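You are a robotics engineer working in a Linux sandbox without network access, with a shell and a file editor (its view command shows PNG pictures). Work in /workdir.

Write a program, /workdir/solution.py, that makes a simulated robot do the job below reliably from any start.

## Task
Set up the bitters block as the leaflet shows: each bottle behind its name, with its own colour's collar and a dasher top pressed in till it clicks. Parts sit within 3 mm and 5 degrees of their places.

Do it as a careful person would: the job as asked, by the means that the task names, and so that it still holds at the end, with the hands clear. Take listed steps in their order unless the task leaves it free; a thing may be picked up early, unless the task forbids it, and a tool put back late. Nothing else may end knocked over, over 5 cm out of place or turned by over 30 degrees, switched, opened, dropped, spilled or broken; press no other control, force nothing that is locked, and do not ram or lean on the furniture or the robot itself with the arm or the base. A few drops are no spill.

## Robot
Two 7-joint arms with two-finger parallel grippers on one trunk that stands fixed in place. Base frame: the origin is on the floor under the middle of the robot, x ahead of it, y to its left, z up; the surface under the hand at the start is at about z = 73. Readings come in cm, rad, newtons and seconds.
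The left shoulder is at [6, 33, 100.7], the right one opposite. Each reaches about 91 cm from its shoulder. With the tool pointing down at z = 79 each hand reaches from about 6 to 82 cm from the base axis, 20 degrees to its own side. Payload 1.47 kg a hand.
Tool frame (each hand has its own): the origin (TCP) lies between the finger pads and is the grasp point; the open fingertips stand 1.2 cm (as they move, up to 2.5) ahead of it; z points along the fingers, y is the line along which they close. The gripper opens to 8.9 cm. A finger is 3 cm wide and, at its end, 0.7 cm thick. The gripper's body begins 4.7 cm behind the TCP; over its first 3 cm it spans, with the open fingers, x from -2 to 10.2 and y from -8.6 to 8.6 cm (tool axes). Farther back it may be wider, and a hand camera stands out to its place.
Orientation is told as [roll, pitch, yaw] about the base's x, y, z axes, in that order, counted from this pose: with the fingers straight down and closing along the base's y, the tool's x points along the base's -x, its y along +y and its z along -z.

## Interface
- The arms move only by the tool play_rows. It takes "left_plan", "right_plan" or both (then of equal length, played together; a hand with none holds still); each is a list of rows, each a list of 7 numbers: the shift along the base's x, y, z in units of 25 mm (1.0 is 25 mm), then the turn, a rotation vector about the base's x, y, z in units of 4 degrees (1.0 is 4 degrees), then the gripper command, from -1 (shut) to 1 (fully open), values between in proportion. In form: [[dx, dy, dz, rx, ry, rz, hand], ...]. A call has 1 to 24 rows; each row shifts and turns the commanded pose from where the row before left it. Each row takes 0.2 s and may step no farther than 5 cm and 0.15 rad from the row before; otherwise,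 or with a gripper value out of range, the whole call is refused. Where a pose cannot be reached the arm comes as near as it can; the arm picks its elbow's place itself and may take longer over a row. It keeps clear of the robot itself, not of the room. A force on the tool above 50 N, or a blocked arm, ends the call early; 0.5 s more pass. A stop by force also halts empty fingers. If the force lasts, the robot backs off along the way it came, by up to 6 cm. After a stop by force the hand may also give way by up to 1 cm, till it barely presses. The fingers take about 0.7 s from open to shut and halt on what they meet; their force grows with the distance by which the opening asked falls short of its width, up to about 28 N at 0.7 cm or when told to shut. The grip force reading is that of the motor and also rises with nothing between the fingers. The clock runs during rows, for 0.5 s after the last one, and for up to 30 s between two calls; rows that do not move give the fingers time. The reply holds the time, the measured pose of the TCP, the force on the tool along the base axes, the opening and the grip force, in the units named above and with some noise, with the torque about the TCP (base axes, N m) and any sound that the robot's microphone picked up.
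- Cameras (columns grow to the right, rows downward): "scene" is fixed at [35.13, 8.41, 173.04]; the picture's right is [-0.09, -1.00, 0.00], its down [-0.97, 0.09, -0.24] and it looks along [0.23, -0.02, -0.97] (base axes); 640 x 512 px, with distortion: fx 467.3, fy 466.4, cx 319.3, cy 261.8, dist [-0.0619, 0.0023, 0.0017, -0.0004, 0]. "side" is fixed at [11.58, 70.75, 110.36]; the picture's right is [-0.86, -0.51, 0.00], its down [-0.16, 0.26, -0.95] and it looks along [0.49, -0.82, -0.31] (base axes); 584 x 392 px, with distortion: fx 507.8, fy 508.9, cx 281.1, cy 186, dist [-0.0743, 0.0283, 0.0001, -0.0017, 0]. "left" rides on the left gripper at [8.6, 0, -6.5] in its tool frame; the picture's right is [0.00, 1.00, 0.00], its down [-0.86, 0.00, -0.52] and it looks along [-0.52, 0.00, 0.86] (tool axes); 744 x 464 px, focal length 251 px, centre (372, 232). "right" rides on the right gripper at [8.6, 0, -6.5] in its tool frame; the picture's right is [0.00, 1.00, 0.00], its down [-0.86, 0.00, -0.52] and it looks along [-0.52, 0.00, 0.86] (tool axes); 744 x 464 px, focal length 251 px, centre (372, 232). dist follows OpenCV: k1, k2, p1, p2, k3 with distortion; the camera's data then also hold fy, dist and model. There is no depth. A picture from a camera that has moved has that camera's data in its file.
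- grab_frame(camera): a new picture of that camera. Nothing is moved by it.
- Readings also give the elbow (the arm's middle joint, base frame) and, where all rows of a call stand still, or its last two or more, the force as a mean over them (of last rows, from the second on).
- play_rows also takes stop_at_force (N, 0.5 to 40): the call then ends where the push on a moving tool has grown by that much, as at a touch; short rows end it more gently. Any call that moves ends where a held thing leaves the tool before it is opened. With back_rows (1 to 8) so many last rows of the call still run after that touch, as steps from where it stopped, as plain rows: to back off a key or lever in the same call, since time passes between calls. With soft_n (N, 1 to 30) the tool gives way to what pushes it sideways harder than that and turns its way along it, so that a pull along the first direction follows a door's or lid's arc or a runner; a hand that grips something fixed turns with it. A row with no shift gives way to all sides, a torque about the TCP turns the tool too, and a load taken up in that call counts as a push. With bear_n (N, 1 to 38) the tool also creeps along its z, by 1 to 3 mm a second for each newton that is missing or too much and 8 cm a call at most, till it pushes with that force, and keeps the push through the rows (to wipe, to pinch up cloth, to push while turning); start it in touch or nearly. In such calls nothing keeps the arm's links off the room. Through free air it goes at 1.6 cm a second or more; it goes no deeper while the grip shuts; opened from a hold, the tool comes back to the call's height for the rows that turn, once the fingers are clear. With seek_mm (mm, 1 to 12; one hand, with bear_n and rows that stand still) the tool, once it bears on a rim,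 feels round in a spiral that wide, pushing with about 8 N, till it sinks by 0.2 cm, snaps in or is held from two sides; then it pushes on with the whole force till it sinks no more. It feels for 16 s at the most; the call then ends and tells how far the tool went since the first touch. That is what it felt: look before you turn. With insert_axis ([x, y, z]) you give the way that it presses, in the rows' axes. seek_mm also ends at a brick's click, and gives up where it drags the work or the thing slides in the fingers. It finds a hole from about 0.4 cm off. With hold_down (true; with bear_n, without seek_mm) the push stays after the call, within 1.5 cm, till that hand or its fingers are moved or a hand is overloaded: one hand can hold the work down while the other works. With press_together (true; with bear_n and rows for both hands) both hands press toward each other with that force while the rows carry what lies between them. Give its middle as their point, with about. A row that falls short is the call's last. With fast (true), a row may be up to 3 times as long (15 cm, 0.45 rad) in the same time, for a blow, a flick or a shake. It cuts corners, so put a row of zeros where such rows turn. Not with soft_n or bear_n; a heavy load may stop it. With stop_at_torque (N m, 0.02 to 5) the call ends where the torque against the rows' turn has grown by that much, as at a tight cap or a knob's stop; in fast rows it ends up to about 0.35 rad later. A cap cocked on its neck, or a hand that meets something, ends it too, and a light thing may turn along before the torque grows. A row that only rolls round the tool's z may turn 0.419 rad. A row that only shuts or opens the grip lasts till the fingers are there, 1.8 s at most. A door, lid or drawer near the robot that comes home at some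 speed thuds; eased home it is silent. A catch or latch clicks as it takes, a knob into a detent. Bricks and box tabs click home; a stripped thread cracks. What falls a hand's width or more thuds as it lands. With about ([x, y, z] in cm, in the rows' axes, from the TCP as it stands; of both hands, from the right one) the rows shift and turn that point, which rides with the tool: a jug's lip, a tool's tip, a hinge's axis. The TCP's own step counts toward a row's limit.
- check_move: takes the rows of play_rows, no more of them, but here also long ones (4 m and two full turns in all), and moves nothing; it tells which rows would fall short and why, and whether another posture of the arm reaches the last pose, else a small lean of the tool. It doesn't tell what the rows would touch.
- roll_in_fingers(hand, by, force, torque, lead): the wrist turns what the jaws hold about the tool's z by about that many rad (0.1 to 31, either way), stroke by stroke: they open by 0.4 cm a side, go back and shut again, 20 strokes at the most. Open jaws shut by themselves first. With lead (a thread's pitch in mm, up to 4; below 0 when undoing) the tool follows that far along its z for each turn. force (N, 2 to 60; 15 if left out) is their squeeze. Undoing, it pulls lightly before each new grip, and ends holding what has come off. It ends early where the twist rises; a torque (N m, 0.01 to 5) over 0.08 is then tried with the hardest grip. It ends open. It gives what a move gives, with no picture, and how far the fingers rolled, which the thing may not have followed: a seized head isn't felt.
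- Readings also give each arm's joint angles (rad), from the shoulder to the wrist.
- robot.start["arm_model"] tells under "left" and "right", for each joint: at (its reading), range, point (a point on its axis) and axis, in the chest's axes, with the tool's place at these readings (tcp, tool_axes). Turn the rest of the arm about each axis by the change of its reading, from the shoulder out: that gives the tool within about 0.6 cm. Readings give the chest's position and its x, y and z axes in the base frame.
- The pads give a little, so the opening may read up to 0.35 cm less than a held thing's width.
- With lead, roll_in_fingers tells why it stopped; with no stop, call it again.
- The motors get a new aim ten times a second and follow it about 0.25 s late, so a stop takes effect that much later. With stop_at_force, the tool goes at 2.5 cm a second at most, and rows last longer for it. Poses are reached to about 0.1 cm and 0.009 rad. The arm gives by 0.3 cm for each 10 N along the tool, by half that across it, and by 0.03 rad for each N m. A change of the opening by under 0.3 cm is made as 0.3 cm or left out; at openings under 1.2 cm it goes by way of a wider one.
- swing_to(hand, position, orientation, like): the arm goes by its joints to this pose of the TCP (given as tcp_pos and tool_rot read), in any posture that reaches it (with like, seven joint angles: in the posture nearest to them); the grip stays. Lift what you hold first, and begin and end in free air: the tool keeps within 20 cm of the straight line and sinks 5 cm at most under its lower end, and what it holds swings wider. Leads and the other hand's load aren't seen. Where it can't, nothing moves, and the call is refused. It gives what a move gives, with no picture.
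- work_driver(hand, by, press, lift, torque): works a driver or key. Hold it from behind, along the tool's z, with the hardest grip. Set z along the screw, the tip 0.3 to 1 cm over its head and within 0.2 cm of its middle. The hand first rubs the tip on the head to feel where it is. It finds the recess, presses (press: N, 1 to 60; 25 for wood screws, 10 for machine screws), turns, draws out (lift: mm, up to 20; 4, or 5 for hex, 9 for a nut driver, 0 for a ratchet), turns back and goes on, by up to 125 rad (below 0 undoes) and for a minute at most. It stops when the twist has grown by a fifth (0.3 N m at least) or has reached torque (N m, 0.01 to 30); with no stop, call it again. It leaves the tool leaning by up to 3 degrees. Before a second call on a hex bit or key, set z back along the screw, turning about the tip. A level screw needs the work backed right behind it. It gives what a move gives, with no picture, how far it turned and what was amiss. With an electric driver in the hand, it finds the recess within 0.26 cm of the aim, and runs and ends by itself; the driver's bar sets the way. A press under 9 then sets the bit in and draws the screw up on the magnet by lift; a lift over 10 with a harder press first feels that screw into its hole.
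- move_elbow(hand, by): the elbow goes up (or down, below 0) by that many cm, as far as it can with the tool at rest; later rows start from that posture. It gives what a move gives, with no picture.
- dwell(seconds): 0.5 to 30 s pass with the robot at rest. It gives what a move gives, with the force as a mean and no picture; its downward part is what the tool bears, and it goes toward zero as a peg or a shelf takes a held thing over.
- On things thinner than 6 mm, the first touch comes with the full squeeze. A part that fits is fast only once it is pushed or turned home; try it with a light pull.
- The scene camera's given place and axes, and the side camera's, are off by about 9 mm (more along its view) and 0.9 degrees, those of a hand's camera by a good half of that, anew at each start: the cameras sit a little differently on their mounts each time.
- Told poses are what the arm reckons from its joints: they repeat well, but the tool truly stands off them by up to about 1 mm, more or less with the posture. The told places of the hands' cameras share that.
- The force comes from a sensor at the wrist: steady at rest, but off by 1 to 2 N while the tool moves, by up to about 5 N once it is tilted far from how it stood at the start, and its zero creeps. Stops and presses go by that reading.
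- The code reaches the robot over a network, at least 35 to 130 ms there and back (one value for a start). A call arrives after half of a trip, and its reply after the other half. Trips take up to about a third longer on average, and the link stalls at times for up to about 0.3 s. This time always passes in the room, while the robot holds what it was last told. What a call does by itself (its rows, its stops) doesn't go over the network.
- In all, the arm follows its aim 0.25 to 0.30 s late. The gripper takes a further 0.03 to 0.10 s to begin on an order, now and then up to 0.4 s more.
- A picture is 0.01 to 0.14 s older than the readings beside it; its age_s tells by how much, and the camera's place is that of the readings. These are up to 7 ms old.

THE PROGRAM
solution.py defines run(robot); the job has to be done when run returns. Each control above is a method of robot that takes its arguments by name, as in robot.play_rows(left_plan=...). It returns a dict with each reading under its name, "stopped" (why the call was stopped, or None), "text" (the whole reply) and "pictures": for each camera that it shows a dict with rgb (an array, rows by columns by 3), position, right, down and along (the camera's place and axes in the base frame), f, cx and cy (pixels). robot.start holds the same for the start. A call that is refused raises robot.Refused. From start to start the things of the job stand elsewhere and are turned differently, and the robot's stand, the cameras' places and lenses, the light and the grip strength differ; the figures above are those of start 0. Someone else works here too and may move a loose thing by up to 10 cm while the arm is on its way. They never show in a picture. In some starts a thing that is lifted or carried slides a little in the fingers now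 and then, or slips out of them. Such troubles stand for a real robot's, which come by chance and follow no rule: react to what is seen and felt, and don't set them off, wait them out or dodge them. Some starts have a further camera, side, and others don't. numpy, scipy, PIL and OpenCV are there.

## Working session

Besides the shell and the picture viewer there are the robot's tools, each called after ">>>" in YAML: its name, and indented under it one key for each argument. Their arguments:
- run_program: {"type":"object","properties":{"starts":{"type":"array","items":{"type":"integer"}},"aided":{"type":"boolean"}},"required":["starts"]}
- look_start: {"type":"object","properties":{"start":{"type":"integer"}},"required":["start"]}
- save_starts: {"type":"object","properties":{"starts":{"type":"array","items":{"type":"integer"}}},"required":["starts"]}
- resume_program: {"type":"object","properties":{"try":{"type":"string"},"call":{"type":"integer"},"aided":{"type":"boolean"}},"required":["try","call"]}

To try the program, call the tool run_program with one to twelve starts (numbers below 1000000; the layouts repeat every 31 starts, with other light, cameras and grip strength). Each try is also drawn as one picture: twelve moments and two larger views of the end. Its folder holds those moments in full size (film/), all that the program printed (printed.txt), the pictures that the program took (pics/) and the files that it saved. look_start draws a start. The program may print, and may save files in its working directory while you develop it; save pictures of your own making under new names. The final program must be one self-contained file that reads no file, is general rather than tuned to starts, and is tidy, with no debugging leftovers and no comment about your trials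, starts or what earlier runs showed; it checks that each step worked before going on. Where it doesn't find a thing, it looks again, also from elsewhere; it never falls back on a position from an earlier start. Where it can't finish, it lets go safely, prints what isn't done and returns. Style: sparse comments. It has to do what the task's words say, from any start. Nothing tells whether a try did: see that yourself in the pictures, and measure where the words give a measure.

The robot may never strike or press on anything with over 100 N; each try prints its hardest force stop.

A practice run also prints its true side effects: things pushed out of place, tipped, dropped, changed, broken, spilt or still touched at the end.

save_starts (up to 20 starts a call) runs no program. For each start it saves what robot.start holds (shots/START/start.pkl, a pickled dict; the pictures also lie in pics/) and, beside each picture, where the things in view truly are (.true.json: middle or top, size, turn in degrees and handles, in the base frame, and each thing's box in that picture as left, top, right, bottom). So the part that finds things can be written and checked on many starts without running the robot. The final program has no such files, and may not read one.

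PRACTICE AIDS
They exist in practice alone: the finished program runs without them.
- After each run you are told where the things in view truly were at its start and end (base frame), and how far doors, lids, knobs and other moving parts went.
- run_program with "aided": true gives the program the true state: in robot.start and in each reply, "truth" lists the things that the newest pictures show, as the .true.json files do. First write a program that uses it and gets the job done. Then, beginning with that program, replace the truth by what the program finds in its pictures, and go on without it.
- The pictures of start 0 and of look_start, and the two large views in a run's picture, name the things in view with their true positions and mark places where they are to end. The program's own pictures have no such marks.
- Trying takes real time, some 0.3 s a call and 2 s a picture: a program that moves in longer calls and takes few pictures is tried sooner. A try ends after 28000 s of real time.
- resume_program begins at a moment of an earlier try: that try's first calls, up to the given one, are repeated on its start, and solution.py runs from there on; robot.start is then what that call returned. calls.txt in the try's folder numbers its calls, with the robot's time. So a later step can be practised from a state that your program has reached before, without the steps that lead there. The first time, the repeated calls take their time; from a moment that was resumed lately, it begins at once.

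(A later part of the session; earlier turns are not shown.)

View /workdir/tmp/m0.png

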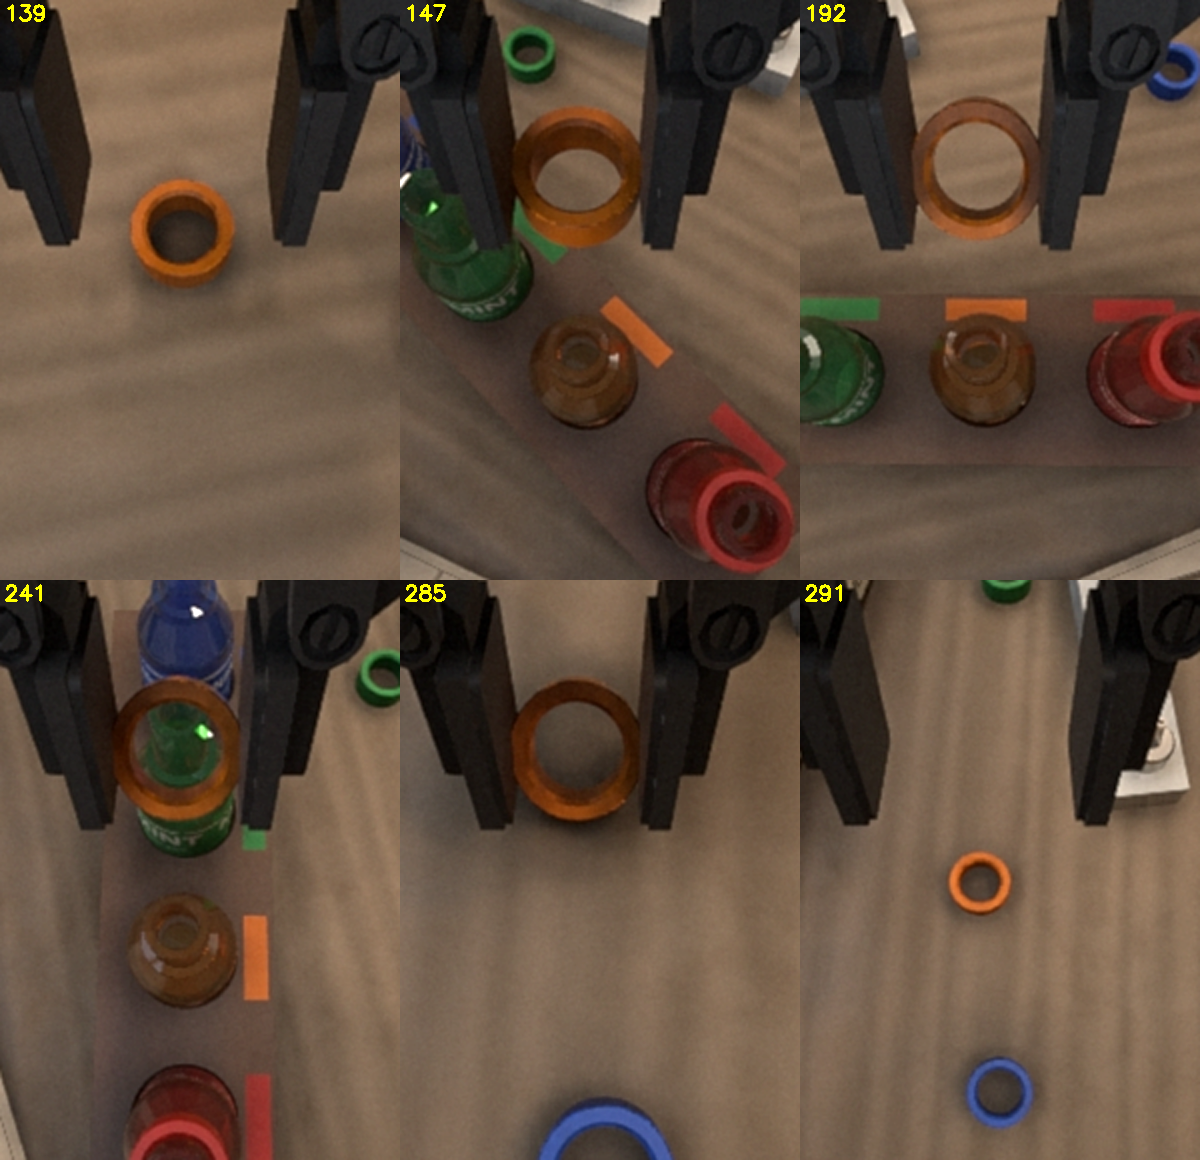

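```bash
cd /workdir && md5sum solution.py tmp/final_023.py && wc -l solution.py && python3 -c "import ast;ast.parse(open('solution.py').read());print('parses')" && grep -nE "open\(|pickle|truth|imwrite|\.save\(|np\.load|imread" solution.py; grep -n "#" solution.py | head -80
```

```text
678ec49e948cf7235bccc85c35f028ee  solution.py
678ec49e948cf7235bccc85c35f028ee  tmp/final_023.py
1375 solution.py
parses
29:# Chroma seen from the wood's: direction, onset, half width, fall-off beside it, full strength.
42:# ---------------------------------------------------------------- shapes
257:# ---------------------------------------------------------------- pictures
536:# ---------------------------------------------------------------- arms
780:# ---------------------------------------------------------------- the job
876:    # ------------------------------------------------------------ finding
912:            if thing in self.tops and guess.base in self.bottles:  # an open bottle shows its colour there
927:            enough = .52  # moved lengthwise, it still shows most of its old outline
1056:    # ------------------------------------------------------------ planning
1155:    # ------------------------------------------------------------ handling
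1276:        thing.found = clean  # else it gets a closer look
1287:        axis = unit(-UP - .15 * ahead(hand.bearing(hand.pos)))  # the arm gives outward under load
```

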